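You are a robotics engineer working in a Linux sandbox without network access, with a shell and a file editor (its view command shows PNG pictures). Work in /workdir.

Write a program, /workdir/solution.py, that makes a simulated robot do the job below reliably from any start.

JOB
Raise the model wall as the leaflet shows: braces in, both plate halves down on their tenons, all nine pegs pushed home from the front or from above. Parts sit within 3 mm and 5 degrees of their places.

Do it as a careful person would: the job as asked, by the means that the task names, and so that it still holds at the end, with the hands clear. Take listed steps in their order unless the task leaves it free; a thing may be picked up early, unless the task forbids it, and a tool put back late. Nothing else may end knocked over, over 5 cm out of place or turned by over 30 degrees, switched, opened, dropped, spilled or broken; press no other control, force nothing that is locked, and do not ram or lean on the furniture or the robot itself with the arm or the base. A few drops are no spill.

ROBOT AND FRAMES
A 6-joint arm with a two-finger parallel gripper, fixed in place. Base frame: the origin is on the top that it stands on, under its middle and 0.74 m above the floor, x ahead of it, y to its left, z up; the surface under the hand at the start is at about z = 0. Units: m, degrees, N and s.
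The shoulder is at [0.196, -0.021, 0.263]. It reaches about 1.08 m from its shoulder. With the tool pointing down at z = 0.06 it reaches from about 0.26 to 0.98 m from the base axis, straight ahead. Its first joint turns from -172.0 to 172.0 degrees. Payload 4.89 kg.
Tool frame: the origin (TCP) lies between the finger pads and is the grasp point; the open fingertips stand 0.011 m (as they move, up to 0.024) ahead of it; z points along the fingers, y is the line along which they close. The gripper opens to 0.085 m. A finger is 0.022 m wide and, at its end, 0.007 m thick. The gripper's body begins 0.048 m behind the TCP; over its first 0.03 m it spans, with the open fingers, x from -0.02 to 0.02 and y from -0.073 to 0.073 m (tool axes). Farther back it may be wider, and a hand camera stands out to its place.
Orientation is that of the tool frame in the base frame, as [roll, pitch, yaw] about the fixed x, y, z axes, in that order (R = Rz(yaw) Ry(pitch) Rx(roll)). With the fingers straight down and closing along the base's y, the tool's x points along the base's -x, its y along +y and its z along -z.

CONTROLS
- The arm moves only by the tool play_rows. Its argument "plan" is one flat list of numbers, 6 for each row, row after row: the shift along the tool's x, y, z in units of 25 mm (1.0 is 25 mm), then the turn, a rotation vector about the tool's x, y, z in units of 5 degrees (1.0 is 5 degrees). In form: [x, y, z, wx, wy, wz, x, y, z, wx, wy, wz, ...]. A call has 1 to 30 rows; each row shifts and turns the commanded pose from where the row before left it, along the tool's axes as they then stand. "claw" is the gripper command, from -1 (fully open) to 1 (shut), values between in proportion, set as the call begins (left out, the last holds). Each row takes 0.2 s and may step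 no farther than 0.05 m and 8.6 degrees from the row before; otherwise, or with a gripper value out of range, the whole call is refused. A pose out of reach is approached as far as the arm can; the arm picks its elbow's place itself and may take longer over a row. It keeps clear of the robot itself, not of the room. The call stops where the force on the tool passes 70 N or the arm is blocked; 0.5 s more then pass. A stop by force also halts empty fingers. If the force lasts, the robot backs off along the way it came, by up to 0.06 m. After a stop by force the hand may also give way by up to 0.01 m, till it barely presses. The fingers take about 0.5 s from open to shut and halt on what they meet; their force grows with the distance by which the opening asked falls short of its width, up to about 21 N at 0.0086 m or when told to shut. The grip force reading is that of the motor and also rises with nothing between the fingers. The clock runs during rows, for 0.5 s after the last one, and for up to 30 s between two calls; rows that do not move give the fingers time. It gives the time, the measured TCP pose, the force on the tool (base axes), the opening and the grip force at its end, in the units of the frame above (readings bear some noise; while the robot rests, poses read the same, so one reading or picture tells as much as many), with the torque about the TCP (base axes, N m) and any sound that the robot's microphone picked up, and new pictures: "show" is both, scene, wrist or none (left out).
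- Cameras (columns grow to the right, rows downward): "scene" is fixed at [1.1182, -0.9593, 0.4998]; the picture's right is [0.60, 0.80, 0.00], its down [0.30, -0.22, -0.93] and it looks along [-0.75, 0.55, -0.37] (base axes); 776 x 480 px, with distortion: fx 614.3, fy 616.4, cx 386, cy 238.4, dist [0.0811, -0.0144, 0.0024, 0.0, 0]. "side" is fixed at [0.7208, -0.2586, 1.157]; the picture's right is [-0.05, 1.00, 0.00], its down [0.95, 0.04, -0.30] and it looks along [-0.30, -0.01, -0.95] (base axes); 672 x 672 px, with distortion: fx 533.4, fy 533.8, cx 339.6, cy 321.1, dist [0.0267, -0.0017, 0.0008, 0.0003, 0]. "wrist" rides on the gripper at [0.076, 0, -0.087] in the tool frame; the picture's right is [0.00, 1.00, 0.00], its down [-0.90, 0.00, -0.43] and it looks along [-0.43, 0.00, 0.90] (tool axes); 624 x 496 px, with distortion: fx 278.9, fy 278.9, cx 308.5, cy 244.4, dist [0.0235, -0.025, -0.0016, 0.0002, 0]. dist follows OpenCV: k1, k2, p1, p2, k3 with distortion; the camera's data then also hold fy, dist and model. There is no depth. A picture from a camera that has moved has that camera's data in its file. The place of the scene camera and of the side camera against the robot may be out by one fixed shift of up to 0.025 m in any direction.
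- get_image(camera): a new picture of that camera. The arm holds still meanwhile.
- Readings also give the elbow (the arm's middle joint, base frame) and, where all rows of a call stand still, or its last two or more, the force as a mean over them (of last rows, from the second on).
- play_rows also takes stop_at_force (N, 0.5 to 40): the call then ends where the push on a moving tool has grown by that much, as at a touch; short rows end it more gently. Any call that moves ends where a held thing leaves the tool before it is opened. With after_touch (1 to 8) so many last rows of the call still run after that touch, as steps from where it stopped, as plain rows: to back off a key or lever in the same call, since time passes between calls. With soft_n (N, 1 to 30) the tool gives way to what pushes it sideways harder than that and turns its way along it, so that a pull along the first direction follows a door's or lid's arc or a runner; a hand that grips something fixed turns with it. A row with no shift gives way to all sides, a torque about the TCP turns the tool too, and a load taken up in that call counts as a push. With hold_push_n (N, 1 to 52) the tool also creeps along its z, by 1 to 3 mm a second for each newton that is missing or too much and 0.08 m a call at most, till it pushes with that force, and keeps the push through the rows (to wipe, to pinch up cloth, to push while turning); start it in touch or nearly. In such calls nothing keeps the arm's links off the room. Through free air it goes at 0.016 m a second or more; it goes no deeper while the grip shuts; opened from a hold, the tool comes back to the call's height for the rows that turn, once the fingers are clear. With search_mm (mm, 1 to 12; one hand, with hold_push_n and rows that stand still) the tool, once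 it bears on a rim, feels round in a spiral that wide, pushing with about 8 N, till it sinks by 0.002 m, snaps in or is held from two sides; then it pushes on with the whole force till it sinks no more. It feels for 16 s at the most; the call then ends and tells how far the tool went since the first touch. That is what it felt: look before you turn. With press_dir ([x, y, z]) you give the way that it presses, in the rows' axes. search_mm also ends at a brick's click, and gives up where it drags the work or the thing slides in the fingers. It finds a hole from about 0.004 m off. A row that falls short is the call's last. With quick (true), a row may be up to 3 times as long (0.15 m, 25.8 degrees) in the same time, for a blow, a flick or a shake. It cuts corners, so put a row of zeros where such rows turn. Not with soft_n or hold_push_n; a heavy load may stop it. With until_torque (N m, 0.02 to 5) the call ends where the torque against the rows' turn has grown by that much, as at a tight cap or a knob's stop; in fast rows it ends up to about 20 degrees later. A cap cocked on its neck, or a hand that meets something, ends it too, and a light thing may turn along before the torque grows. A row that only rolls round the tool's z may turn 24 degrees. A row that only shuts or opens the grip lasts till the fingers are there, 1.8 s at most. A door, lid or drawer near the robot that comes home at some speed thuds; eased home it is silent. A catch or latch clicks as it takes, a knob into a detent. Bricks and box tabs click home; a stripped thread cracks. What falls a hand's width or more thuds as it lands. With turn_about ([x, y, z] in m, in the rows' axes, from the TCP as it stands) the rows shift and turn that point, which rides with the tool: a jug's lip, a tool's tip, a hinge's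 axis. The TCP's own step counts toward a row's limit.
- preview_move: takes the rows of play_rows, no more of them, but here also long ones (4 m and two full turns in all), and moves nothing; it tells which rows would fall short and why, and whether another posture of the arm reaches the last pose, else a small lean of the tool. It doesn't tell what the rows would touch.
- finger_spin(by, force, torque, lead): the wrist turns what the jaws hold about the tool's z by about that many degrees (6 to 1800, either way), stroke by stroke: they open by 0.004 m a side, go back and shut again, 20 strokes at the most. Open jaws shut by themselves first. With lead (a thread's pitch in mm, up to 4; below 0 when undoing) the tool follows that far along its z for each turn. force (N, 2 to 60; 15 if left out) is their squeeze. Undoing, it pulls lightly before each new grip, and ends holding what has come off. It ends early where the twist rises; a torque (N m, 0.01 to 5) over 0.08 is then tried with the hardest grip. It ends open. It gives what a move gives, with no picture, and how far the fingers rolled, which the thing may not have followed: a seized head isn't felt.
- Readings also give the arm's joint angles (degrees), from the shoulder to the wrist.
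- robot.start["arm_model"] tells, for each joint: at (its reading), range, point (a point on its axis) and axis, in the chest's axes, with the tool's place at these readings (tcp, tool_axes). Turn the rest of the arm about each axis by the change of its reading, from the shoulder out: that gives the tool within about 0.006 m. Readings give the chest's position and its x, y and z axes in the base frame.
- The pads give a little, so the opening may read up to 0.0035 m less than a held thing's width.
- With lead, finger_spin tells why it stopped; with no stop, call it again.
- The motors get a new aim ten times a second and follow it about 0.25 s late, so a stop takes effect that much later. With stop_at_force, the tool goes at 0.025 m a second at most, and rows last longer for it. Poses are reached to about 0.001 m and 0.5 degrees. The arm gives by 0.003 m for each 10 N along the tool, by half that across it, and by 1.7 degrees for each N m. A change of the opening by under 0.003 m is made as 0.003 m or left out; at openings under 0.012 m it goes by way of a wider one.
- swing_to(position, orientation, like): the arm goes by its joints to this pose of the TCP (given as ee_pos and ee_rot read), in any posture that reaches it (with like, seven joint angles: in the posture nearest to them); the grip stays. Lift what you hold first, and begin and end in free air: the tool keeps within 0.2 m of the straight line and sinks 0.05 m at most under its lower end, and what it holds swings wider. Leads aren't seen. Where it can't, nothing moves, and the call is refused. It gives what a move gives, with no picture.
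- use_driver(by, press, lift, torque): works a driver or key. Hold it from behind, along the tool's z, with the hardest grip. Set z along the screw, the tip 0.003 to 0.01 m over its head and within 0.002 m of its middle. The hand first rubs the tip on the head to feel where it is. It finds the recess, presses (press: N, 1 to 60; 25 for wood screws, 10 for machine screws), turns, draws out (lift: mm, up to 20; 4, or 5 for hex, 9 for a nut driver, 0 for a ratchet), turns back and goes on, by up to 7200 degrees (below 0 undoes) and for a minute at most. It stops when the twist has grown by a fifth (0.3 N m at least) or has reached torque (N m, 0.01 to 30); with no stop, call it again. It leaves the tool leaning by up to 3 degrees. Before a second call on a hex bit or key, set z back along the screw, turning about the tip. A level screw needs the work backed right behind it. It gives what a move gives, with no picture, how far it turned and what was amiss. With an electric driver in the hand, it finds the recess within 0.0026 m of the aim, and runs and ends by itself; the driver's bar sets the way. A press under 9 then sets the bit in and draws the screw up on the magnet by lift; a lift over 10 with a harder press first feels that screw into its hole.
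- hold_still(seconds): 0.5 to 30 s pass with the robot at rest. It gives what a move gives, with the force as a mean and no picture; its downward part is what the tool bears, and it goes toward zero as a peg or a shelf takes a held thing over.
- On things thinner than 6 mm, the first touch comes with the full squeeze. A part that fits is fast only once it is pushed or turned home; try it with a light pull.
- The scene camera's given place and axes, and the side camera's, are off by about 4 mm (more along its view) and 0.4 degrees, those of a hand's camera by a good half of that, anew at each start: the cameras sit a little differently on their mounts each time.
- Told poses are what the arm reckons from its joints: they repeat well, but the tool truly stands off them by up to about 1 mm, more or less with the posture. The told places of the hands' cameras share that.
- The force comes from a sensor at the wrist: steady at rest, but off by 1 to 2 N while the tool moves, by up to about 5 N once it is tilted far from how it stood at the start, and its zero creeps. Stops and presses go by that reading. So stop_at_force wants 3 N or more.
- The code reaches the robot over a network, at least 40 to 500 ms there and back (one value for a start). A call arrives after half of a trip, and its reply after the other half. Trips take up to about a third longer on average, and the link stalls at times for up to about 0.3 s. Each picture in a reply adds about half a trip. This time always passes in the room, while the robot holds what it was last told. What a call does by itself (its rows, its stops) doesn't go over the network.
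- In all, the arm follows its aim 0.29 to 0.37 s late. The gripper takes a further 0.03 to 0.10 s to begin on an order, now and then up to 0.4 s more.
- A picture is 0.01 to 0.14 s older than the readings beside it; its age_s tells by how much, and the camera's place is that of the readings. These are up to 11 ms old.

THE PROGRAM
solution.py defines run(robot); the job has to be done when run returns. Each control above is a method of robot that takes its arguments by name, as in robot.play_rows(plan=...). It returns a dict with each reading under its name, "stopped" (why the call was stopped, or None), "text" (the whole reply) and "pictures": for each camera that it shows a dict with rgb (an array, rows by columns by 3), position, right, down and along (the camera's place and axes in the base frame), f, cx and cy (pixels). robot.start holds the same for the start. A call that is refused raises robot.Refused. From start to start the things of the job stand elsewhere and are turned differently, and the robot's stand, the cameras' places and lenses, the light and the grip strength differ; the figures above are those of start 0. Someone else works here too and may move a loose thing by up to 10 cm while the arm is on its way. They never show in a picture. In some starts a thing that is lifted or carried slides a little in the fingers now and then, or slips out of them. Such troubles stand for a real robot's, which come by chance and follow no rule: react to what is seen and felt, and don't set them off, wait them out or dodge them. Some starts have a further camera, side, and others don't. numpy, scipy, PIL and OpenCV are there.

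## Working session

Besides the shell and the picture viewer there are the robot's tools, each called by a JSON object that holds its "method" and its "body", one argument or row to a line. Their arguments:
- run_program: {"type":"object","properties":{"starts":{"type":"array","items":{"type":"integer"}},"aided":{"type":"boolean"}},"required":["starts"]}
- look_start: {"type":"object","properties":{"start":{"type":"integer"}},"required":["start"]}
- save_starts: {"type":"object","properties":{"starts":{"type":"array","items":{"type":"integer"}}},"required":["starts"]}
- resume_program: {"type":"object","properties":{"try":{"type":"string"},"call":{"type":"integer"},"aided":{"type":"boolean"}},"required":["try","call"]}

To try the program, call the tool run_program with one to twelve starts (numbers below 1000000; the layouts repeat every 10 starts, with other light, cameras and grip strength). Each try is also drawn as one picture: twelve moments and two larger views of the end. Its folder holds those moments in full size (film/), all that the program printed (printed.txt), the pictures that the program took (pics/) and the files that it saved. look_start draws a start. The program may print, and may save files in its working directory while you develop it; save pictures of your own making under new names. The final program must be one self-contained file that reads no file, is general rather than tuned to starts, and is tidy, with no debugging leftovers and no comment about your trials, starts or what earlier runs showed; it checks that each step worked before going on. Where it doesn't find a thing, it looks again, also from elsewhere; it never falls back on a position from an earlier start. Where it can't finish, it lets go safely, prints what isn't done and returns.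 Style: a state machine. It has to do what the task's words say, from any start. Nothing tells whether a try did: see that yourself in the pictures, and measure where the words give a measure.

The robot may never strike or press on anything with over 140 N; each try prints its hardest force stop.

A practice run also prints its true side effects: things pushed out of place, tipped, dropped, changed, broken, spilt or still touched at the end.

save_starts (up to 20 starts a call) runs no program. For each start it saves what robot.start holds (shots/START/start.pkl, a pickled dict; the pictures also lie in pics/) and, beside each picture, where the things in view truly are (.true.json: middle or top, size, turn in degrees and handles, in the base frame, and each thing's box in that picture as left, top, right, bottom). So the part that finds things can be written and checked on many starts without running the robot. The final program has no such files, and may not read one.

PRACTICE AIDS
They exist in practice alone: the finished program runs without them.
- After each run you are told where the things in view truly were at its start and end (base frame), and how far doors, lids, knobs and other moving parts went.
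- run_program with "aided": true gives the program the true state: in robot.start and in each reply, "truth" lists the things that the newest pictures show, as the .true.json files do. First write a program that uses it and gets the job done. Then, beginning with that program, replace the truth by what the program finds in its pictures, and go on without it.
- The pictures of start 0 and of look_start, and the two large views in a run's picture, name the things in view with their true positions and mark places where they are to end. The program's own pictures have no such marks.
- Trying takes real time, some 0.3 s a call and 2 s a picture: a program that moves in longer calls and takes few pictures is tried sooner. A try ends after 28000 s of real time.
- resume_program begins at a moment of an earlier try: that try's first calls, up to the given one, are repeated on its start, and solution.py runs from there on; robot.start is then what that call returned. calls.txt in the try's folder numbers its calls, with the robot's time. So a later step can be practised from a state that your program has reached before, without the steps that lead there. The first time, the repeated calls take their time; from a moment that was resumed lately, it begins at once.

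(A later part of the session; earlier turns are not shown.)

```bash
cd /workdir && ls && wc -l src/*.py
```

```text
__pycache__
build.sh
dev
pics
runs
shots
solution.py
src
src_v1
src_v2
start0
v
    93 src/10_geometry.py
   196 src/20_shapes.py
    43 src/30_hand.py
   277 src/40_vision.py
   165 src/45_finder.py
    74 src/50_kinematics.py
   162 src/60_room.py
   312 src/65_plan.py
   109 src/70_arm.py
   279 src/80_bench.py
   388 src/90_builder.py
  2098 total
```

```bash
cd /workdir && cat src/10_geometry.py src/20_shapes.py src/30_hand.py
```

```text
import collections
import contextlib
import itertools

import cv2
import numpy as np
from scipy.optimize import linprog
from scipy.spatial import ConvexHull
from scipy.spatial.transform import Rotation

MM = 0.001
DEG = np.pi / 180
EX, EY, EZ = np.eye(3)


# ---------------------------------------------------------------- poses

def unit(v):
    v = np.asarray(v, float)
    return v / (np.linalg.norm(v, axis=-1, keepdims=True) + 1e-12)


def pose(position=(0, 0, 0), rotation=None):
    T = np.eye(4)
    T[:3, 3] = position
    if rotation is not None:
        T[:3, :3] = rotation
    return T


def shift(x=0.0, y=0.0, z=0.0):
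    return pose((x, y, z))


def spin(rotvec):
    return cv2.Rodrigues(np.asarray(rotvec, float).reshape(3, 1))[0]


def turn(axis, degrees):
    return pose(rotation=spin(np.asarray(axis) * degrees * DEG))


def about(point, axis, degrees):
    """A turn about a line through a point."""
    return pose(point) @ turn(unit(axis), degrees) @ pose(-point)


def twist(x):
    return pose(x[:3], spin(x[3:]))


def rotvec(T):
    return Rotation.from_matrix(T[:3, :3]).as_rotvec()


def inverse(T):
    return np.linalg.inv(T)


def apply(T, points):
    return points @ T[:3, :3].T + T[:3, 3]


def moved(T, offset):
    return pose(T[:3, 3] + offset, T[:3, :3])


def axes(z, x):
    """The rotation with this z axis whose x axis is nearest to x."""
    z = unit(z)
    x = unit(x - z * (z @ x))
    return np.column_stack([x, np.cross(z, x), z])


def apart(A, B):
    """Distance (m) and angle (degrees) between two poses."""
    cosine = (np.trace(A[:3, :3].T @ B[:3, :3]) - 1) / 2
    return np.linalg.norm(A[:3, 3] - B[:3, 3]), np.arccos(np.clip(cosine, -1, 1)) / DEG


def line(A, B, step, angle=7.0):
    """Evenly spaced poses from after A up to B."""
    distance, degrees = apart(A, B)
    count = int(max(1, np.ceil(distance / step), np.ceil(degrees / angle)))
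    rotation = rotvec(inverse(A) @ B)
    return [pose(A[:3, 3] + s * (B[:3, 3] - A[:3, 3]), A[:3, :3] @ spin(s * rotation))
            for s in np.arange(1, count + 1) / count]


def path(stops, step):
    """Poses along straight lines from after the first stop through the others."""
    return [T for A, B in zip(stops, stops[1:]) for T in line(A, B, step)]


# ---------------------------------------------------------------- the kit's shapes
# The wall's frame: x to the right as seen from the front, y to the back, z up,
# with the origin on the bench under the middle post. Drawings are in mm.

def rectangle(centre, u, v):
    return [np.asarray(centre, float) + a * u + b * v for a, b in ((-1, -1), (1, -1), (1, 1), (-1, 1))]


def ring(centre, u, v, diameter, sides=12):
    angles = (np.arange(sides) + 0.5) * 2 * np.pi / sides
    radius = diameter / 2 / np.cos(np.pi / sides)
    return [np.asarray(centre, float) + radius * (np.cos(a) * u + np.sin(a) * v) for a in angles]


def box(x0, x1, y0, y1, z0, z1):
    return [[(x0, y0, z), (x1, y0, z), (x1, y1, z), (x0, y1, z)] for z in (z0, z1)]


def tenon(root, along, u, v, length, width, thickness, chamfer):
    sections = ((0, 0), (length - chamfer, 0), (length, chamfer))
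    return [rectangle(root + s * along, (width / 2 - less) * u, (thickness / 2 - less) * v) for s, less in sections]


def hull_planes(points):
    planes = ConvexHull(points).equations
    return planes[np.unique(np.round(planes, 5) + 0.0, axis=0, return_index=True)[1]]


class Shape:
    """Convex solids, each a stack of sections, and the rims of the holes in their faces.

    It keeps sample points on the edges (to be matched with pictures) and on the faces.
    """

    BEVEL = 0.65 * MM

    def __init__(self, solids, rims=(), bevelled=0, rounded=(), step=2 * MM):
        solids = [np.array(s, float) * MM for s in solids]
        self.solids = [s.reshape(-1, 3) for s in solids]
        self.corners = np.vstack(self.solids)
        self.hulls = [hull_planes(corners) for corners in self.solids]
        self.centre = (self.corners.min(0) + self.corners.max(0)) / 2
        self.half = self.corners.max(0) - self.centre
        self.radius = np.linalg.norm(self.corners - self.centre, axis=1).max()
        edges = []
        for k, solid in enumerate(solids):
            pairs = [(a, b) for section in solid for a, b in zip(section, np.roll(section, 1, 0))]
            pairs += list(zip(solid[:-1].reshape(-1, 3), solid[1:].reshape(-1, 3)))
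            for a, b in pairs:
                planes = self.hulls[k]
                n1, n2 = planes[np.argsort(-(planes[:, :3] @ (a + b) / 2 + planes[:, 3]))[:2], :3]
                edges.append((a, b, n1, n2, self.BEVEL * (k < bevelled), False, k in rounded))
        for rim in rims:
            rim = np.array(rim, float) * MM
            for a, b in zip(rim, np.roll(rim, 1, 0)):
                inward = unit(rim.mean(0) - (a + b) / 2)
                edges.append((a, b, inward, inward, 0.0, True, False))
        self._sample_edges(edges, step)
        self.outline = np.vstack([self.corners, self.point[~self.rim][::4]])
        self.core = np.vstack([solid.mean(0) + s * (solid - solid.mean(0)) for solid in self.solids for s in (0, 0.3, 0.6)])

    def depth(self, points):
        """How far points lie outside the shape, at least (below zero inside)."""
        return np.min([(points @ h[:, :3].T + h[:, 3]).max(-1) for h in self.hulls], axis=0)

    def distance(self, points):
        """The same, but closer to the truth beyond edges and corners."""
        bounds = []
        for solid, hull in zip(self.solids, self.hulls):
            outside = np.linalg.norm(points - np.clip(points, solid.min(0), solid.max(0)), axis=1)
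            bounds.append(np.maximum((points @ hull[:, :3].T + hull[:, 3]).max(-1), np.where(outside > 0, outside, -1)))
        return np.min(bounds, axis=0)

    def _sample_edges(self, edges, step):
        rows = []
        for number, (a, b, *rest) in enumerate(edges):
            count = max(1, int(np.linalg.norm(b - a) / step))
            rows += [(a + (i + 0.5) / count * (b - a), unit(b - a), number * 100 + i // 12, *rest)
                     for i in range(count)]
        point, tangent, group, n1, n2, bevel, rim, smooth = map(np.array, zip(*rows))
        u = unit(np.cross(tangent, (0.31, 0.57, 0.76)))
        v = np.cross(tangent, u)
        filled = sum(self.depth(point + 0.2 * MM * (np.cos(a) * u + np.sin(a) * v)) < 1e-6
                     for a in np.arange(24) * np.pi / 12 + 0.0123)
        keep = rim | (filled < 11) | (smooth & (filled < 14))
        self.point, self.tangent, self.group = point[keep], tangent[keep], group[keep]
        self.n1, self.n2, self.bevel = n1[keep], n2[keep], bevel[keep]
        self.rim, self.smooth = rim[keep], (smooth & ((n1 * n2).sum(1) > 0.9))[keep]

    def hides(self, points, eye):
        """Which of the points can't be seen from the eye (all in the shape's frame)."""
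        hidden = np.zeros(len(points), bool)
        sight = eye - points
        along = np.clip(((self.centre - points) * sight).sum(1) / (sight * sight).sum(1), 0, 1)
        near = np.flatnonzero(np.linalg.norm(points + along[:, None] * sight - self.centre, axis=1) < self.radius)
        for hull in self.hulls if len(near) else ():
            height = points[near] @ hull[:, :3].T + hull[:, 3] + 0.03 * MM
            slope = sight[near] @ hull[:, :3].T
            crossing = -height / np.where(np.abs(slope) < 1e-12, 1e-12, slope)
            enter = np.where(slope <= -1e-12, crossing, 0).max(1)
            leave = np.where(slope > -1e-12, crossing, 1).min(1)
            hidden[near] |= np.maximum(enter, 0) < np.minimum(leave, 1)
        return hidden


POSTS_X = (-215, 0, 235)
SILL_TOP, POST_HEIGHT, PLATE_HEIGHT, HALF_DEPTH = 44, 144, 48, 22
POST_WIDTH, BRACE_RUN = 40, 60
PEG_HOLE_Z, LAP_PEG_X = 10.5, 34
LOWER_HOLES_X, UPPER_HOLES_X = (-215, -135, -80, 0), (80, 155, 235)
BLOCK_TOP, BLOCK_PITCH = 50, 40
PEG_HEAD, PEG_SHANK = 18, 44


def sill_shape():
    rims = [rectangle((x, 0, SILL_TOP), 15.3 * EX, 8.25 * EY) for x in POSTS_X]
    return Shape([box(-247, 267, -22, 22, 12, SILL_TOP), box(-265, 285, -50, 50, 0, 12)], rims, bevelled=2)


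def post_shape():
    solids = [box(-20, 20, -22, 22, 0, POST_HEIGHT),
              tenon(0 * EZ, -EZ, EX, EY, 26, 30.1, 16.1, 1.5),
              tenon(POST_HEIGHT * EZ, EZ, EX, EY, 21, 30.1, 12.1, 2)]
    rims = [rectangle((s * 20, 0, POST_HEIGHT - BRACE_RUN), 5.2 * EY, 12.05 * EZ) for s in (-1, 1)]
    rims += [ring((0, s * 6.05, POST_HEIGHT + PEG_HOLE_Z), EX, EZ, 7.6) for s in (-1, 1)]
    return Shape(solids, rims, bevelled=1)


def brace_shape():
    """x runs along the brace, y points to its long side and z goes through its holes."""
    half = BRACE_RUN / np.sqrt(2)
    solids = [[[(10.5 - half, -10.5, z), (half - 10.5, -10.5, z), (half + 10.5, 10.5, z), (-half - 10.5, 10.5, z)]
               for z in (-9, 9)]]
    rims = []
    for s in (-1, 1):
        root, along, across = s * half * EX, unit((s, -1, 0)), unit((s, 1, 0))
        solids.append(tenon(root, along, across, EZ, 18.8, 24.1, 10.1, 1.7))
        rims += [ring(root + 10.4 * along + z * EZ, EX, EY, 7.6) for z in (-5.05, 5.05)]
    return Shape(solids, rims, bevelled=1)


def side_holes(places):
    return [ring((x, s * HALF_DEPTH, PEG_HOLE_Z), EX, EZ, 7.1) for x in places for s in (-1, 1)]


def lower_plate_shape():
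    rims = side_holes(LOWER_HOLES_X) + [rectangle((0, 0, 24), 15.3 * EX, 6.3 * EY)]
    rims += [ring((s * LAP_PEG_X, 0, 24), EX, EY, 7.5) for s in (-1, 1)]
    return Shape([box(-247, -50.2, -22, 22, 0, 48), box(-50.2, 50, -22, 22, 0, 24)], rims, bevelled=1)


def upper_plate_shape():
    rims = side_holes(UPPER_HOLES_X) + [ring((s * LAP_PEG_X, 0, 48), EX, EY, 7.5) for s in (-1, 1)]
    return Shape([box(50.2, 267, -22, 22, 0, 48), box(-50, 50.2, -22, 22, 24, 48)], rims, bevelled=2)


def peg_shape():
    """z runs from the tip to the head; the origin is under the head."""
    head = [ring(z * EZ, EX, EY, width, 8) for z, width in ((0, 13), (PEG_HEAD - 1.1, 13), (PEG_HEAD - 0.5, 11.8))]
    shank = [ring(z * EZ, EX, EY, width, 24) for z, width in ((-PEG_SHANK, 2.2), (10 - PEG_SHANK, 6.6), (0, 6.6))]
    return Shape([head, shank], rounded=(1,), step=1 * MM)


SILL, POST, BRACE, PEG = sill_shape(), post_shape(), brace_shape(), peg_shape()
PLATES = LOWER, UPPER = lower_plate_shape(), upper_plate_shape()
BLOCK = Shape([box(-60, 60, -60, 60, 0, BLOCK_TOP)], bevelled=1)


class Thing:
    """A shape and its pose: in the base frame, or in the tool's frame while it is held."""

    def __init__(self, shape, T, held=False):
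        self.shape, self.pose, self.held = shape, T, held

    def at(self, tool):
        return tool @ self.pose if self.held else self.pose

    @property
    def centre(self):
        return apply(self.pose, self.shape.centre)

    @property
    def lowest(self):
        return apply(self.pose, self.shape.corners)[:, 2].min()

    def heights(self, points):
        """How high the thing's top is over these points of the bench; zero beside it."""
        top = np.zeros(len(points))
        for hull in self.shape.hulls:
            planes = hull @ inverse(self.pose)
            level = -(points[:, :2] @ planes[:, :2].T + planes[:, 3]) / np.where(np.abs(planes[:, 2]) < 1e-6, 1e-6, planes[:, 2])
            up = planes[:, 2] > -1e-6
            top = np.maximum(top, level[:, up].min(1) * (level[:, up].min(1) > level[:, ~up].max(1)))
        return top


# ---------------------------------------------------------------- the hand's shape (tool frame)

FULL_OPENING = 85 * MM
FITTINGS = [box(58, 98, -16, 16, -122, -80), box(-62, -30, -18, 18, -130, -82)]


def fingertip(opening):
    """How far the fingertips stand ahead of the TCP."""
    return np.sqrt((57.15 * MM) ** 2 - (opening / 2 - 5 * MM) ** 2) - 32.4 * MM


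def hand_solids(opening):
    """Convex pieces (mm) that enclose the gripper; the two pads come first."""
    w, tip = opening / 2 / MM, fingertip(opening) / MM
    elbow_y, elbow_z = w + 25.5, tip - 90

    def section(half_x, y0, y1, z):
        return [(-half_x, y0, z), (half_x, y0, z), (half_x, y1, z), (-half_x, y1, z)]

    finger = [[section(11, w, w + 6.5, tip), section(11, w, w + 6.5, tip - 37.5)],
              [section(7, w + 6.5, w + 12, tip - 6), section(8, w + 6.5, w + 14, tip - 40)],
              [section(13, w + 2, w + 14, tip - 38), section(13, w + 1.5, w + 14.5, tip - 46),
               section(18, 6, 20, -77)],
              [section(13, w + 8, w + 31, tip - 39), section(14, w + 8, w + 32, tip - 50),
               section(14, 25, max(elbow_y + 3, 63), min(elbow_z, -76)), section(14, 25, max(elbow_y, 50), -98)]]
    solids = [[[(x, s * y, z) for x, y, z in part] for part in solid] for solid in finger for s in (-1, 1)]
    solids.append([section(18, -32, 32, -54), section(37, -38, 38, -92), section(38, -38, 38, -150)])
    return solids


def hand_points(opening):
    """Points all over the gripper and its camera."""
    points = []
    for k, solid in enumerate(np.array(s, float) * MM for s in hand_solids(opening) + FITTINGS):
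        spacing = (6 if k < 4 else 12) * MM
        for near, far in zip(solid, solid[1:]):
            count = int(np.ceil(np.linalg.norm(far - near, axis=1).max() / spacing))
            for section in np.linspace(near, far, count + 1):
                for a, b in zip(section, np.roll(section, 1, 0)):
                    points += list(np.linspace(a, b, int(np.ceil(np.linalg.norm(b - a) / (1.8 * spacing))), endpoint=False))
    return np.array(points)
```

```bash
cd /workdir && cat src/40_vision.py src/45_finder.py
```

```text
# ---------------------------------------------------------------- pictures and edge fitting

def camera_pose(picture):
    rotation = np.column_stack([picture["right"], picture["down"], picture["along"]])
    return pose(picture["position"], Rotation.from_matrix(rotation).as_matrix())


def lookup(image, pixels, interpolation=cv2.INTER_LINEAR):
    pixels = np.asarray(pixels, np.float32)
    grid = pixels if pixels.ndim == 3 else pixels[:, None]
    values = cv2.remap(image, grid[..., 0], grid[..., 1], interpolation, borderMode=cv2.BORDER_REPLICATE)
    return values if pixels.ndim == 3 else values[:, 0]


class HandCamera:
    """Where the camera sits on the tool: at first as it is told, then as calibrated."""

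    def __init__(self, mount):
        self.mount = mount


class View:
    """One picture of the hand's camera."""

    def __init__(self, picture, camera, tool, opening):
        self.image = picture["rgb"].astype(np.float32)
        self.lens = {key: picture[key] for key in ("f", "fy", "cx", "cy", "dist")}
        self.camera, self.tool, self.opening = camera, tool, opening
        self.open_area = np.pad(np.ones(np.array(self.image.shape[:2]) - 8, np.uint8), 4)
        self.open_area = self.without([apply(self.tool, np.reshape(s, (-1, 3)) * MM) for s in hand_solids(opening)])

    @property
    def eye(self):
        return self.tool @ self.camera.mount

    def pixels(self, local):
        """Where points, given in the camera's frame, appear."""
        depth = np.maximum(local[..., 2], 1e-3)
        x, y = np.clip(local[..., 0] / depth, -1.45, 1.45), np.clip(local[..., 1] / depth, -1.2, 1.2)
        k1, k2, p1, p2, k3 = self.lens["dist"]
        r = np.minimum(x * x + y * y, 2.4)
        gain = 1 + r * (k1 + r * (k2 + r * k3))
        return np.stack([self.lens["f"] * (x * gain + 2 * p1 * x * y + p2 * (r + 2 * x * x)) + self.lens["cx"],
                         self.lens["fy"] * (y * gain + 2 * p2 * x * y + p1 * (r + 2 * y * y)) + self.lens["cy"]], -1)

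    def project(self, points):
        return self.pixels(apply(inverse(self.eye), points))

    def without(self, solids):
        """The open part of the picture, less what these convex solids (their corners) cover."""
        area = self.open_area.copy()
        for corners in solids:
            local = apply(inverse(self.eye), np.linspace(corners[:, None], corners[None], 5).reshape(-1, 3))
            local = local[local[:, 2] > 10 * MM]
            if len(local):
                cv2.fillConvexPoly(area, cv2.convexHull(np.round(self.pixels(local)).astype(np.int32)), 0)
        return cv2.erode(area, np.ones((5, 5), np.uint8))

    def sees(self, points, things):
        """Which of the points (base frame) lie in the picture and are hidden by none of the things."""
        seen = lookup(self.open_area, self.project(points), cv2.INTER_NEAREST) > 0
        seen &= apply(inverse(self.eye), points)[:, 2] > 30 * MM
        for thing in things:
            index = np.flatnonzero(seen)
            if len(index):
                back = inverse(thing.at(self.tool))
                seen[index] = ~thing.shape.hides(apply(back, points[index]), apply(back, self.eye[:3, 3]))
        return seen

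    def worth(self, thing):
        """How well the view shows a thing: whole and near is best."""
        points = apply(thing.at(self.tool), thing.shape.outline)
        return self.sees(points, ()).mean() ** 2 / np.linalg.norm(points.mean(0) - self.eye[:3, 3])

    def profiles(self, pixels, normals, reach):
        """The colour steps met along each normal, every half pixel: offsets, sizes and signed brightness."""
        offsets = np.arange(-reach - 1, reach + 1.1, 0.5)
        across = pixels[:, None] + offsets[None, :, None] * normals[:, None]
        tangents = normals[:, None, ::-1] * (-1, 1)
        colour = sum(lookup(self.image, across + s * tangents, cv2.INTER_CUBIC) for s in (-1.3, 0, 1.3)) / 3
        step = colour[:, 2:] - colour[:, :-2]
        gain = np.sqrt(130 / (colour.mean((1, 2)) + 25))[:, None]
        return offsets[1:-1], np.linalg.norm(step, axis=2) * gain, step.mean(2)


class Edges:
    """The edge samples of a thing that a view should show."""

    def __init__(self, thing, view, things, farthest):
        shape, T = thing.shape, thing.at(view.tool)
        sight = apply(inverse(T), view.eye[:3, 3]) - shape.point
        distance = np.linalg.norm(sight, axis=1)
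        sight = unit(sight)
        facing1, facing2 = (shape.n1 * sight).sum(1), (shape.n2 * sight).sum(1)
        crease = facing1 * facing2 > 0
        points = apply(T, shape.point)
        usable = (distance < farthest) & (points[:, 2] > 2 * MM) & ~(shape.smooth & crease)
        usable &= np.abs((shape.tangent * sight).sum(1)) < 0.97
        index = np.flatnonzero(usable)
        if len(index):
            index = index[view.sees(points[index], [thing] + [t for t in things if t is not thing])]
        self.thing, self.view, self.count = thing, view, len(index)
        if not self.count:
            return
        self.point, self.rim, self.crease = shape.point[index], shape.rim[index], crease[index]
        pixels = view.project(points[index])

        def heading(directions):
            return view.project(points[index] + 0.5 * MM * directions[index] @ T[:3, :3].T) - pixels

        along = unit(heading(shape.tangent))
        self.normal = along[:, ::-1] * (-1, 1)
        n1, n2 = shape.n1, shape.n2
        cosine = (n1 * n2).sum(1, keepdims=True)
        on_face1, on_face2 = unit(cosine * n1 - n2), unit(cosine * n2 - n1)
        side1 = (heading(np.where(shape.rim[:, None], n1, on_face1)) * self.normal).sum(1)
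        side2 = (heading(on_face2) * self.normal).sum(1)
        self.side = np.sign(side1)
        self.outer1 = np.abs(side1) < np.abs(side2)
        bevel = shape.bevel[index, None]
        self.bevel1, self.bevel2 = bevel * on_face1[index], bevel * on_face2[index]
        gaps = (pixels[None] - pixels[:, None]).astype(np.float32)
        over = np.abs(np.einsum("ijk,ik->ij", gaps, self.normal.astype(np.float32)))
        beside = np.abs(np.einsum("ijk,ik->ij", gaps, along.astype(np.float32)))
        crowded = ((over > 0.5) & (over < 2.4) & (beside < 2.5) & (np.abs(along @ along.T) > 0.95)).any(1)
        groups, members, sizes = np.unique(shape.group[index], return_inverse=True, return_counts=True)
        self.share = np.where(crowded & ~self.rim, 0.1, 1.0) / (0.3 ** 2 + sizes[members] * 0.1 ** 2)

    def steps(self, reach):
        """The model's points in the base frame, and the picture's edges around them."""
        points = apply(self.thing.at(self.view.tool), self.point)
        offsets, size, rise = self.view.profiles(self.view.project(points), self.normal, reach)
        peak = np.zeros(size.shape, bool)
        peak[:, 1:-1] = (size[:, 1:-1] >= size[:, :-2]) & (size[:, 1:-1] > size[:, 2:])
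        darker1 = rise * self.side[:, None] < 0
        peak &= darker1 | ~self.rim[:, None]
        return points, offsets, size, darker1, peak * np.clip((size - 4) / 18, 0, 1)

    def gradient(self, points):
        """Pixels along the normal for each metre that a point moves."""
        here = self.view.project(points)
        return np.stack([((self.view.project(points + 1e-4 * e) - here) * self.normal).sum(1) for e in np.eye(3)], 1) / 1e-4

    def match(self, reach):
        """Points, gradients, how far the nearest edge is (pixels), and how clear it is (0 to 1)."""
        points, offsets, size, darker1, clear = self.steps(reach)
        best = (clear * np.exp(-(offsets / reach) ** 2)).argmax(1).clip(1, len(offsets) - 2)
        row = np.arange(self.count)
        before, top, after = size[row, best - 1], size[row, best], size[row, best + 1]
        offset = offsets[best] + 0.5 * np.clip(0.5 * (before - after) / np.minimum(before - 2 * top + after, -1e-6), -1, 1)
        gradient = self.gradient(points)
        first = np.where(self.crease, darker1[row, best], self.outer1)
        bevel = np.where(first[:, None], self.bevel1, self.bevel2) @ self.thing.at(self.view.tool)[:3, :3].T
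        return points, gradient, offset - (gradient * bevel).sum(1), clear[row, best]


def leverage(frame, points, gradient):
    """Pixels for each unit of a twist in this frame."""
    local, slope = apply(inverse(frame), points), gradient @ frame[:3, :3]
    return np.hstack([slope, np.cross(local, slope)])


class Guess:
    """A pose to be refined: things that move as one, and their spread (mm, degrees) in a frame."""

    def __init__(self, things, frame, spread):
        self.things, self.frame = things, frame
        self.spread = np.array(spread, float) * np.repeat([MM, DEG], 3)
        self.starts = [thing.pose for thing in things]
        self.x = np.zeros(6)
        self.support = self.samples = 0
        self.error = self.spread

    def set(self, x):
        self.x = x
        change = self.frame @ twist(x) @ inverse(self.frame)
        for thing, start in zip(self.things, self.starts):
            thing.pose = change @ start

    def leverage(self, view, points, gradient):
        frame = moved(self.frame, self.frame[:3, :3] @ self.x[:3])
        return leverage(view.tool @ frame if self.things[0].held else frame, points, gradient)

    def edges(self, views, things, farthest):
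        found = (Edges(thing, view, things, farthest) for thing in self.things for view in views)
        return [edges for edges in found if edges.count]


def scan(guess, views, things, farthest=0.45):
    """Searches the guess's whole spread for the pose that meets most edges."""
    rng = np.random.default_rng(0)
    reach, responses, levers, weights = 20, [], [], []
    for edges in guess.edges(views, things, farthest):
        points, offsets, _, _, clear = edges.steps(reach)
        responses.append(clear)
        levers.append(guess.leverage(edges.view, points, edges.gradient(points)))
        weights.append(edges.share * np.where(edges.rim, 1.5, 1))
    if not responses:
        return
    keep = rng.permutation(sum(map(len, weights)))[:500]
    response, lever, weight = (np.concatenate(x)[keep] for x in (responses, levers, weights))
    rows = np.arange(len(keep))[:, None]
    tries = rng.normal(size=(2500, 6)) * guess.spread * 1.2 - guess.x
    tries[0] = 0
    for blur, narrowing in ((2.2, 0.3), (1.5, 0.12), (1.0, 0.05), (0.8, 0)):
        kernel = np.exp(-0.5 * ((offsets[:, None] - offsets) / blur) ** 2)
        soft = np.pad((response[:, :, None] * kernel[None]).max(1), ((0, 0), (1, 1)))
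        columns = np.clip(np.rint((lever @ tries.T - offsets[0]) * 2) + 1, 0, len(offsets) + 1).astype(int)
        score = weight @ soft[rows, columns] / weight.sum()
        score -= 0.004 * (((tries + guess.x) / guess.spread) ** 2).sum(1)
        best = tries[np.argsort(-score)[:25]]
        tries = np.vstack([best, np.repeat(best, 40, 0) + rng.normal(size=(1000, 6)) * guess.spread * narrowing])
    guess.set(guess.x + best[0])


def refine(guesses, views, things, farthest=0.45, play=0.0, free_mount=False, reaches=(3, 2.5, 2, 2)):
    """Least squares on the edges. Each view may be out by play (m); free_mount frees the camera's mount."""
    camera = views[0].camera
    spread = np.concatenate([g.spread for g in guesses] + [np.full(3 * len(views), play + 1e-7)]
                            + [np.repeat([3 * MM, 0.3 * DEG], 3) if free_mount else np.full(6, 1e-8)])
    first_view, x = 6 * len(guesses), np.zeros(len(spread))
    x[:first_view] = np.concatenate([g.x for g in guesses])
    tools, mount = [view.tool for view in views], camera.mount
    for turn_number, reach in enumerate(reaches):
        if turn_number % 3 == 0:
            sets = [g.edges(views, things, farthest) for g in guesses]
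        normal, right = np.diag(1 / spread ** 2), -x / spread ** 2
        for k, (guess, edge_sets) in enumerate(zip(guesses, sets)):
            met, total, guess.samples = np.zeros(2), np.zeros(2), 0
            for edges in edge_sets:
                points, gradient, miss, clear = edges.match(reach)
                rows = np.zeros((edges.count, len(x)))
                rows[:, 6 * k:6 * k + 6] = guess.leverage(edges.view, points, gradient)
                rows[:, -6:] = -leverage(edges.view.eye, points, gradient)
                if not edges.thing.held:
                    column = first_view + 3 * views.index(edges.view)
                    rows[:, column:column + 3] = -gradient
                weight = edges.share * clear / (1 + (miss / (0.3 * reach)) ** 2) ** 2
                normal += rows.T @ (rows * weight[:, None])
                right += rows.T @ (weight * miss)
                shares = edges.share * np.array([~edges.rim, edges.rim])
                met += shares @ (np.minimum(2 * clear, 1) * (np.abs(miss) < 0.9))
                total += shares.sum(1)
                guess.samples += edges.count
            guess.support = (met @ (1, 3)) / (total @ (1, 3) + 1e-9)
        covariance = np.linalg.inv(normal * np.outer(spread, spread)) * np.outer(spread, spread)
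        x = x + covariance @ right
        for k, guess in enumerate(guesses):
            guess.set(x[6 * k:6 * k + 6])
            guess.error = np.sqrt(np.diag(covariance)[6 * k:6 * k + 6])
        for k, (view, tool) in enumerate(zip(views, tools)):
            view.tool = moved(tool, x[first_view + 3 * k:first_view + 3 * k + 3])
        if free_mount:
            camera.mount = mount @ twist(x[-6:])
    for view, tool in zip(views, tools):
        view.tool = tool


def calibrate(thing, views):
    """Fits the camera's mount and the pose of a thing that the views show from all sides."""
    rows, offsets = [1e-1 * np.eye(6)], [np.zeros(6)]
    for view in views:
        copy = Thing(thing.shape, thing.pose)
        guess = Guess([copy], pose(thing.centre), (4, 4, 4, 0.4, 0.4, 0.5))
        scan(guess, [view], [])
        refine([guess], [view], [])
        rows.append(guess.support ** 2 * np.hstack([np.eye(3), -view.eye[:3, :3]]))
        offsets.append(guess.support ** 2 * guess.x[:3])
    x = np.linalg.lstsq(np.vstack(rows), np.concatenate(offsets), rcond=None)[0]
    thing.pose = moved(thing.pose, x[:3])
    views[0].camera.mount = views[0].camera.mount @ pose(x[3:])
    guess = Guess([thing], pose(thing.centre), (3, 3, 1.5, 0.4, 0.4, 1))
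    refine([guess], views, [], play=1.5 * MM, free_mount=True, reaches=(5, 4, 4, 3, 3, 3))
    refine([guess], views, [], play=0.3 * MM, free_mount=True)
    return guess


# ---------------------------------------------------------------- finding things on the bench

# For each shape, the sides that it can lie on.
UNDERSIDES = {SILL: [-EZ], BLOCK: [-EZ], POST: [EX, EY], BRACE: [-EZ, EY, -EY],
              LOWER: [-EZ, EZ, EY, -EY], UPPER: [-EZ, EZ, EY, -EY], PEG: [unit(EX - 0.085 * EZ), EZ]}


def resting(shape, underside):
    """The pose of a shape that lies on this side over the origin."""
    T = pose(rotation=axes(-underside, np.roll(underside, 1)).T)
    return moved(T, -np.append(apply(T, shape.centre)[:2], apply(T, shape.corners)[:, 2].min()))


def nearest_side(shape, down):
    """The side to lie on that is nearest to a direction in the shape's frame."""
    sides = [turn(EZ, a)[:3, :3] @ UNDERSIDES[PEG][0] for a in range(0, 360, 45)] if shape is PEG else np.vstack([np.eye(3), -np.eye(3)])
    return max(sides, key=lambda side: side @ down)


def flat(thing):
    """The pose that a thing comes to if it is lowered onto the bare bench."""
    down = thing.pose[:3, :3] @ nearest_side(thing.shape, -thing.pose[2, :3])
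    T = about(thing.centre, np.cross(down, -EZ), np.arccos(np.clip(-down[2], -1, 1)) / DEG) @ thing.pose
    return moved(T, -Thing(thing.shape, T).lowest * EZ)


def propped(thing, others):
    """The pose that a thing comes to if it is lowered onto the others."""
    T = thing.pose
    for _ in range(6):
        points, centre = apply(T, thing.shape.outline), apply(T, thing.shape.centre)
        ground = np.max([other.heights(points) for other in others], axis=0)
        rise = np.column_stack([np.ones(len(points)), points[:, :2] - centre[:2]])
        up, a, b = linprog((1, 0, 0), -rise, points[:, 2] - ground, bounds=[(None, None), (-0.12, 0.12), (-0.12, 0.12)]).x
        T = moved(about(centre, (b, -a, 0), np.arctan(np.hypot(a, b)) / DEG) @ T, up * EZ)
    return T


def overlap(a, b, share=0.2):
    """Whether two things would take up the same room."""
    def sunk(a, b):
        return (b.shape.depth(apply(inverse(b.pose) @ a.pose, a.shape.core)) < 0).mean()

    return not (a.held or b.held) and max(sunk(a, b), sunk(b, a)) > share


def log_colours(view):
    """The camera flattens highlights; this undoes that."""
    return np.log(-np.log(1 - (cv2.GaussianBlur(view.image, (0, 0), 0.7) + 8) / 275))


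class Finder:
    """Searches a patch of the bench for wood of a given outline, then tries the edges there."""

    def __init__(self, views, known, frame, extent, cell=3 * MM):
        self.views, self.known, self.beds, self.frame, self.cell = views, [], [], frame, cell
        x0, x1, y0, y1 = extent
        self.grid = np.stack(np.meshgrid(np.arange(x0, x1, cell), np.arange(y0, y1, cell), [0.0]), -1)[:, :, 0]
        tones = [np.dstack([colour[..., :2].mean(2) - colour[..., 2], colour.mean(2)]) for colour in map(log_colours, views)]
        bare = np.concatenate([layer[np.isfinite(layer[..., 0])] for layer in self.layers(self.masked(tones, known), 0.0)] + [[(0, 0)]])
        grey, light = np.percentile(bare[:, 0], 40), np.percentile(bare[:, 1], 65)
        # Wood is yellower than the grey bench, or else lighter.
        self.maps = [np.clip((t[..., 0] - grey + 0.3 * np.maximum(t[..., 1] - light, 0) - 0.19) / 0.13, -1, 1).astype(np.float32) for t in tones]
        self.pass_over(known)

    def masked(self, maps, things):
        """The maps without what these things or the hand cover."""
        maps = [values.copy() for values in maps]
        for view, values in zip(self.views, maps):
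            values[view.without([apply(thing.at(view.tool), solid) for thing in things for solid in thing.shape.solids]) == 0] = np.nan
        return maps

    def pass_over(self, things):
        self.known += things
        self.maps = self.masked(self.maps, things)

    def layers(self, maps, height):
        """What each view shows over the patch at this height."""
        points = apply(self.frame, self.grid + height * EZ)
        for view, values in zip(self.views, maps):
            pixels = view.project(points)
            pixels[apply(inverse(view.eye), points)[..., 2] < 0.03] = 0
            for bed in self.beds:
                back = inverse(bed.pose)
                pixels[bed.shape.hides(apply(back, points.reshape(-1, 3)), apply(back, view.eye[:3, 3])).reshape(points.shape[:2])] = 0
            yield lookup(values, pixels)

    def matches(self, shape, underside):
        """Scores and poses where the shape's cross-section fits what all views show to be wood."""
        rest = resting(shape, underside)
        top = apply(rest, shape.corners)[:, 2].max()
        height = top * {SILL: 0.2, LOWER: 0.45, PEG: 0.4}.get(shape, 0.7)
        wood = np.nan_to_num(np.fmin.reduce(list(self.layers(self.maps, height)))).astype(np.float32)
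        half = int((shape.radius + 0.012) / self.cell) + 1
        across = np.arange(-half, half + 1) * self.cell
        outside = shape.depth(apply(inverse(rest), np.stack(np.meshgrid(across, across, [height]), -1)[:, :, 0]))
        inner, band = outside <= 0, (outside > 2 * MM) & (outside < 10 * MM)
        kernel = (0.55 * inner / inner.sum() - 0.45 * band / band.sum()).astype(np.float32)
        yaws = np.arange(0, 360, 3 if shape.radius > 0.14 else 6)
        scores = np.array([cv2.filter2D(wood, -1, cv2.warpAffine(kernel, cv2.getRotationMatrix2D((half, half), -float(yaw), 1),
                                                                kernel.shape), borderType=cv2.BORDER_CONSTANT) for yaw in yaws])
        found, gap = [], int(max(0.015, 0.3 * shape.radius) / self.cell)
        while len(found) < 14 and scores.max() > 0.15:
            k, row, column = np.unravel_index(scores.argmax(), scores.shape)
            found.append((scores.max(), self.frame @ pose(self.grid[row, column]) @ turn(EZ, yaws[k]) @ rest))
            scores[np.abs((yaws - yaws[k] + 180) % 360 - 180) < 25, max(row - gap, 0):row + gap, max(column - gap, 0):column + gap] = 0
        return found

    def wooden(self, thing):
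        """Whether the views show enough of the thing's place, and wood there."""
        solids = thing.shape.solids
        points = apply(thing.pose, np.vstack([np.linspace(s.mean(0), s.mean(0) + 0.7 * (s - s.mean(0)), 4).reshape(-1, 3) for s in solids]))
        values = np.array([np.where(view.sees(points, self.known), lookup(values, view.project(points)), np.nan)
                           for view, values in zip(self.views, self.maps)])
        return np.isfinite(values).any(0).mean() > 0.25 and np.nanmean(values) > 0

    def fit(self, shape, T, tilt=0.3):
        thing = Thing(shape, T)
        guess = Guess([thing], pose(thing.centre), (4, 4, 1.5 + tilt / 2, tilt, tilt, min(6, 0.2 / shape.radius)))
        views = sorted(self.views, key=lambda view: -view.worth(thing))[:3]
        scan(guess, views, self.known, farthest=1.2)
        refine([guess], views, self.known, farthest=1.2, play=1.5 * MM)
        sound = guess.samples > 30 and self.wooden(thing) and not any(overlap(thing, other, 0.1) for other in self.known)
        return guess.support * sound, thing

    def fits(self, shape, T, fallen):
        """The fits for a match: lying flat and, if it may have fallen there, on what it would touch."""
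        thing = Thing(shape, T)
        if not any(overlap(thing, other) for other in self.known):
            yield self.fit(shape, T, tilt=2 if shape is PEG else 0.3)
        low = [other for other in self.known if not other.held and other.centre[2] < 0.07]
        thing.pose = propped(thing, low) if fallen else T
        distance, degrees = apart(T, thing.pose)
        if (distance > 2 * MM or degrees > 4) and not any(overlap(thing, other) for other in self.known):
            yield self.fit(shape, thing.pose, tilt=4)

    def find(self, shape, count=1, fallen=False, least=0.66):
        """Up to count things of this shape, the clearest first; fallen ones may lie on any side."""
        matches = [m for side in UNDERSIDES[shape][:None if fallen else 1] for m in self.matches(shape, side)]
        fits = ((support, score, thing) for score, T in sorted(matches, key=lambda match: -match[0])
                for support, thing in self.fits(shape, T, fallen))
        found = []
        for support, _, thing in sorted(itertools.islice(fits, (20 if fallen else 6) + 2 * count), key=lambda fit: -fit[0] - 0.3 * fit[1]):
            if support > least and len(found) < count and not any(overlap(thing, other) for other in found):
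                found.append(thing)
        return found


class PegFinder(Finder):
    """A peg can lie wholly on the sill or the block, where it only shows by being darker and redder."""

    def __init__(self, views, known, frame, extent):
        super().__init__(views, known, frame, extent, 1.5 * MM)
        points = apply(frame, self.grid).reshape(-1, 3)
        self.grid[..., 2] = np.max([bed.heights(points) for bed in self.beds], axis=0).reshape(self.grid.shape[:2])

    def pass_over(self, things):
        self.known += things
        self.beds += [thing for thing in things if thing.shape in (SILL, BLOCK)]
        for values, colour in zip(self.maps, map(log_colours, self.views)):
            ruddy = colour[..., 0] - colour[..., 1] - 0.25 * colour.mean(2)
            standing_out = cv2.morphologyEx(ruddy, cv2.MORPH_TOPHAT, cv2.getStructuringElement(cv2.MORPH_ELLIPSE, (27, 27)))
            np.minimum(values, np.clip((standing_out - 0.17) / 0.1, -1, 1), out=values)
        self.maps = self.masked(self.maps, [thing for thing in things if thing not in self.beds])
```

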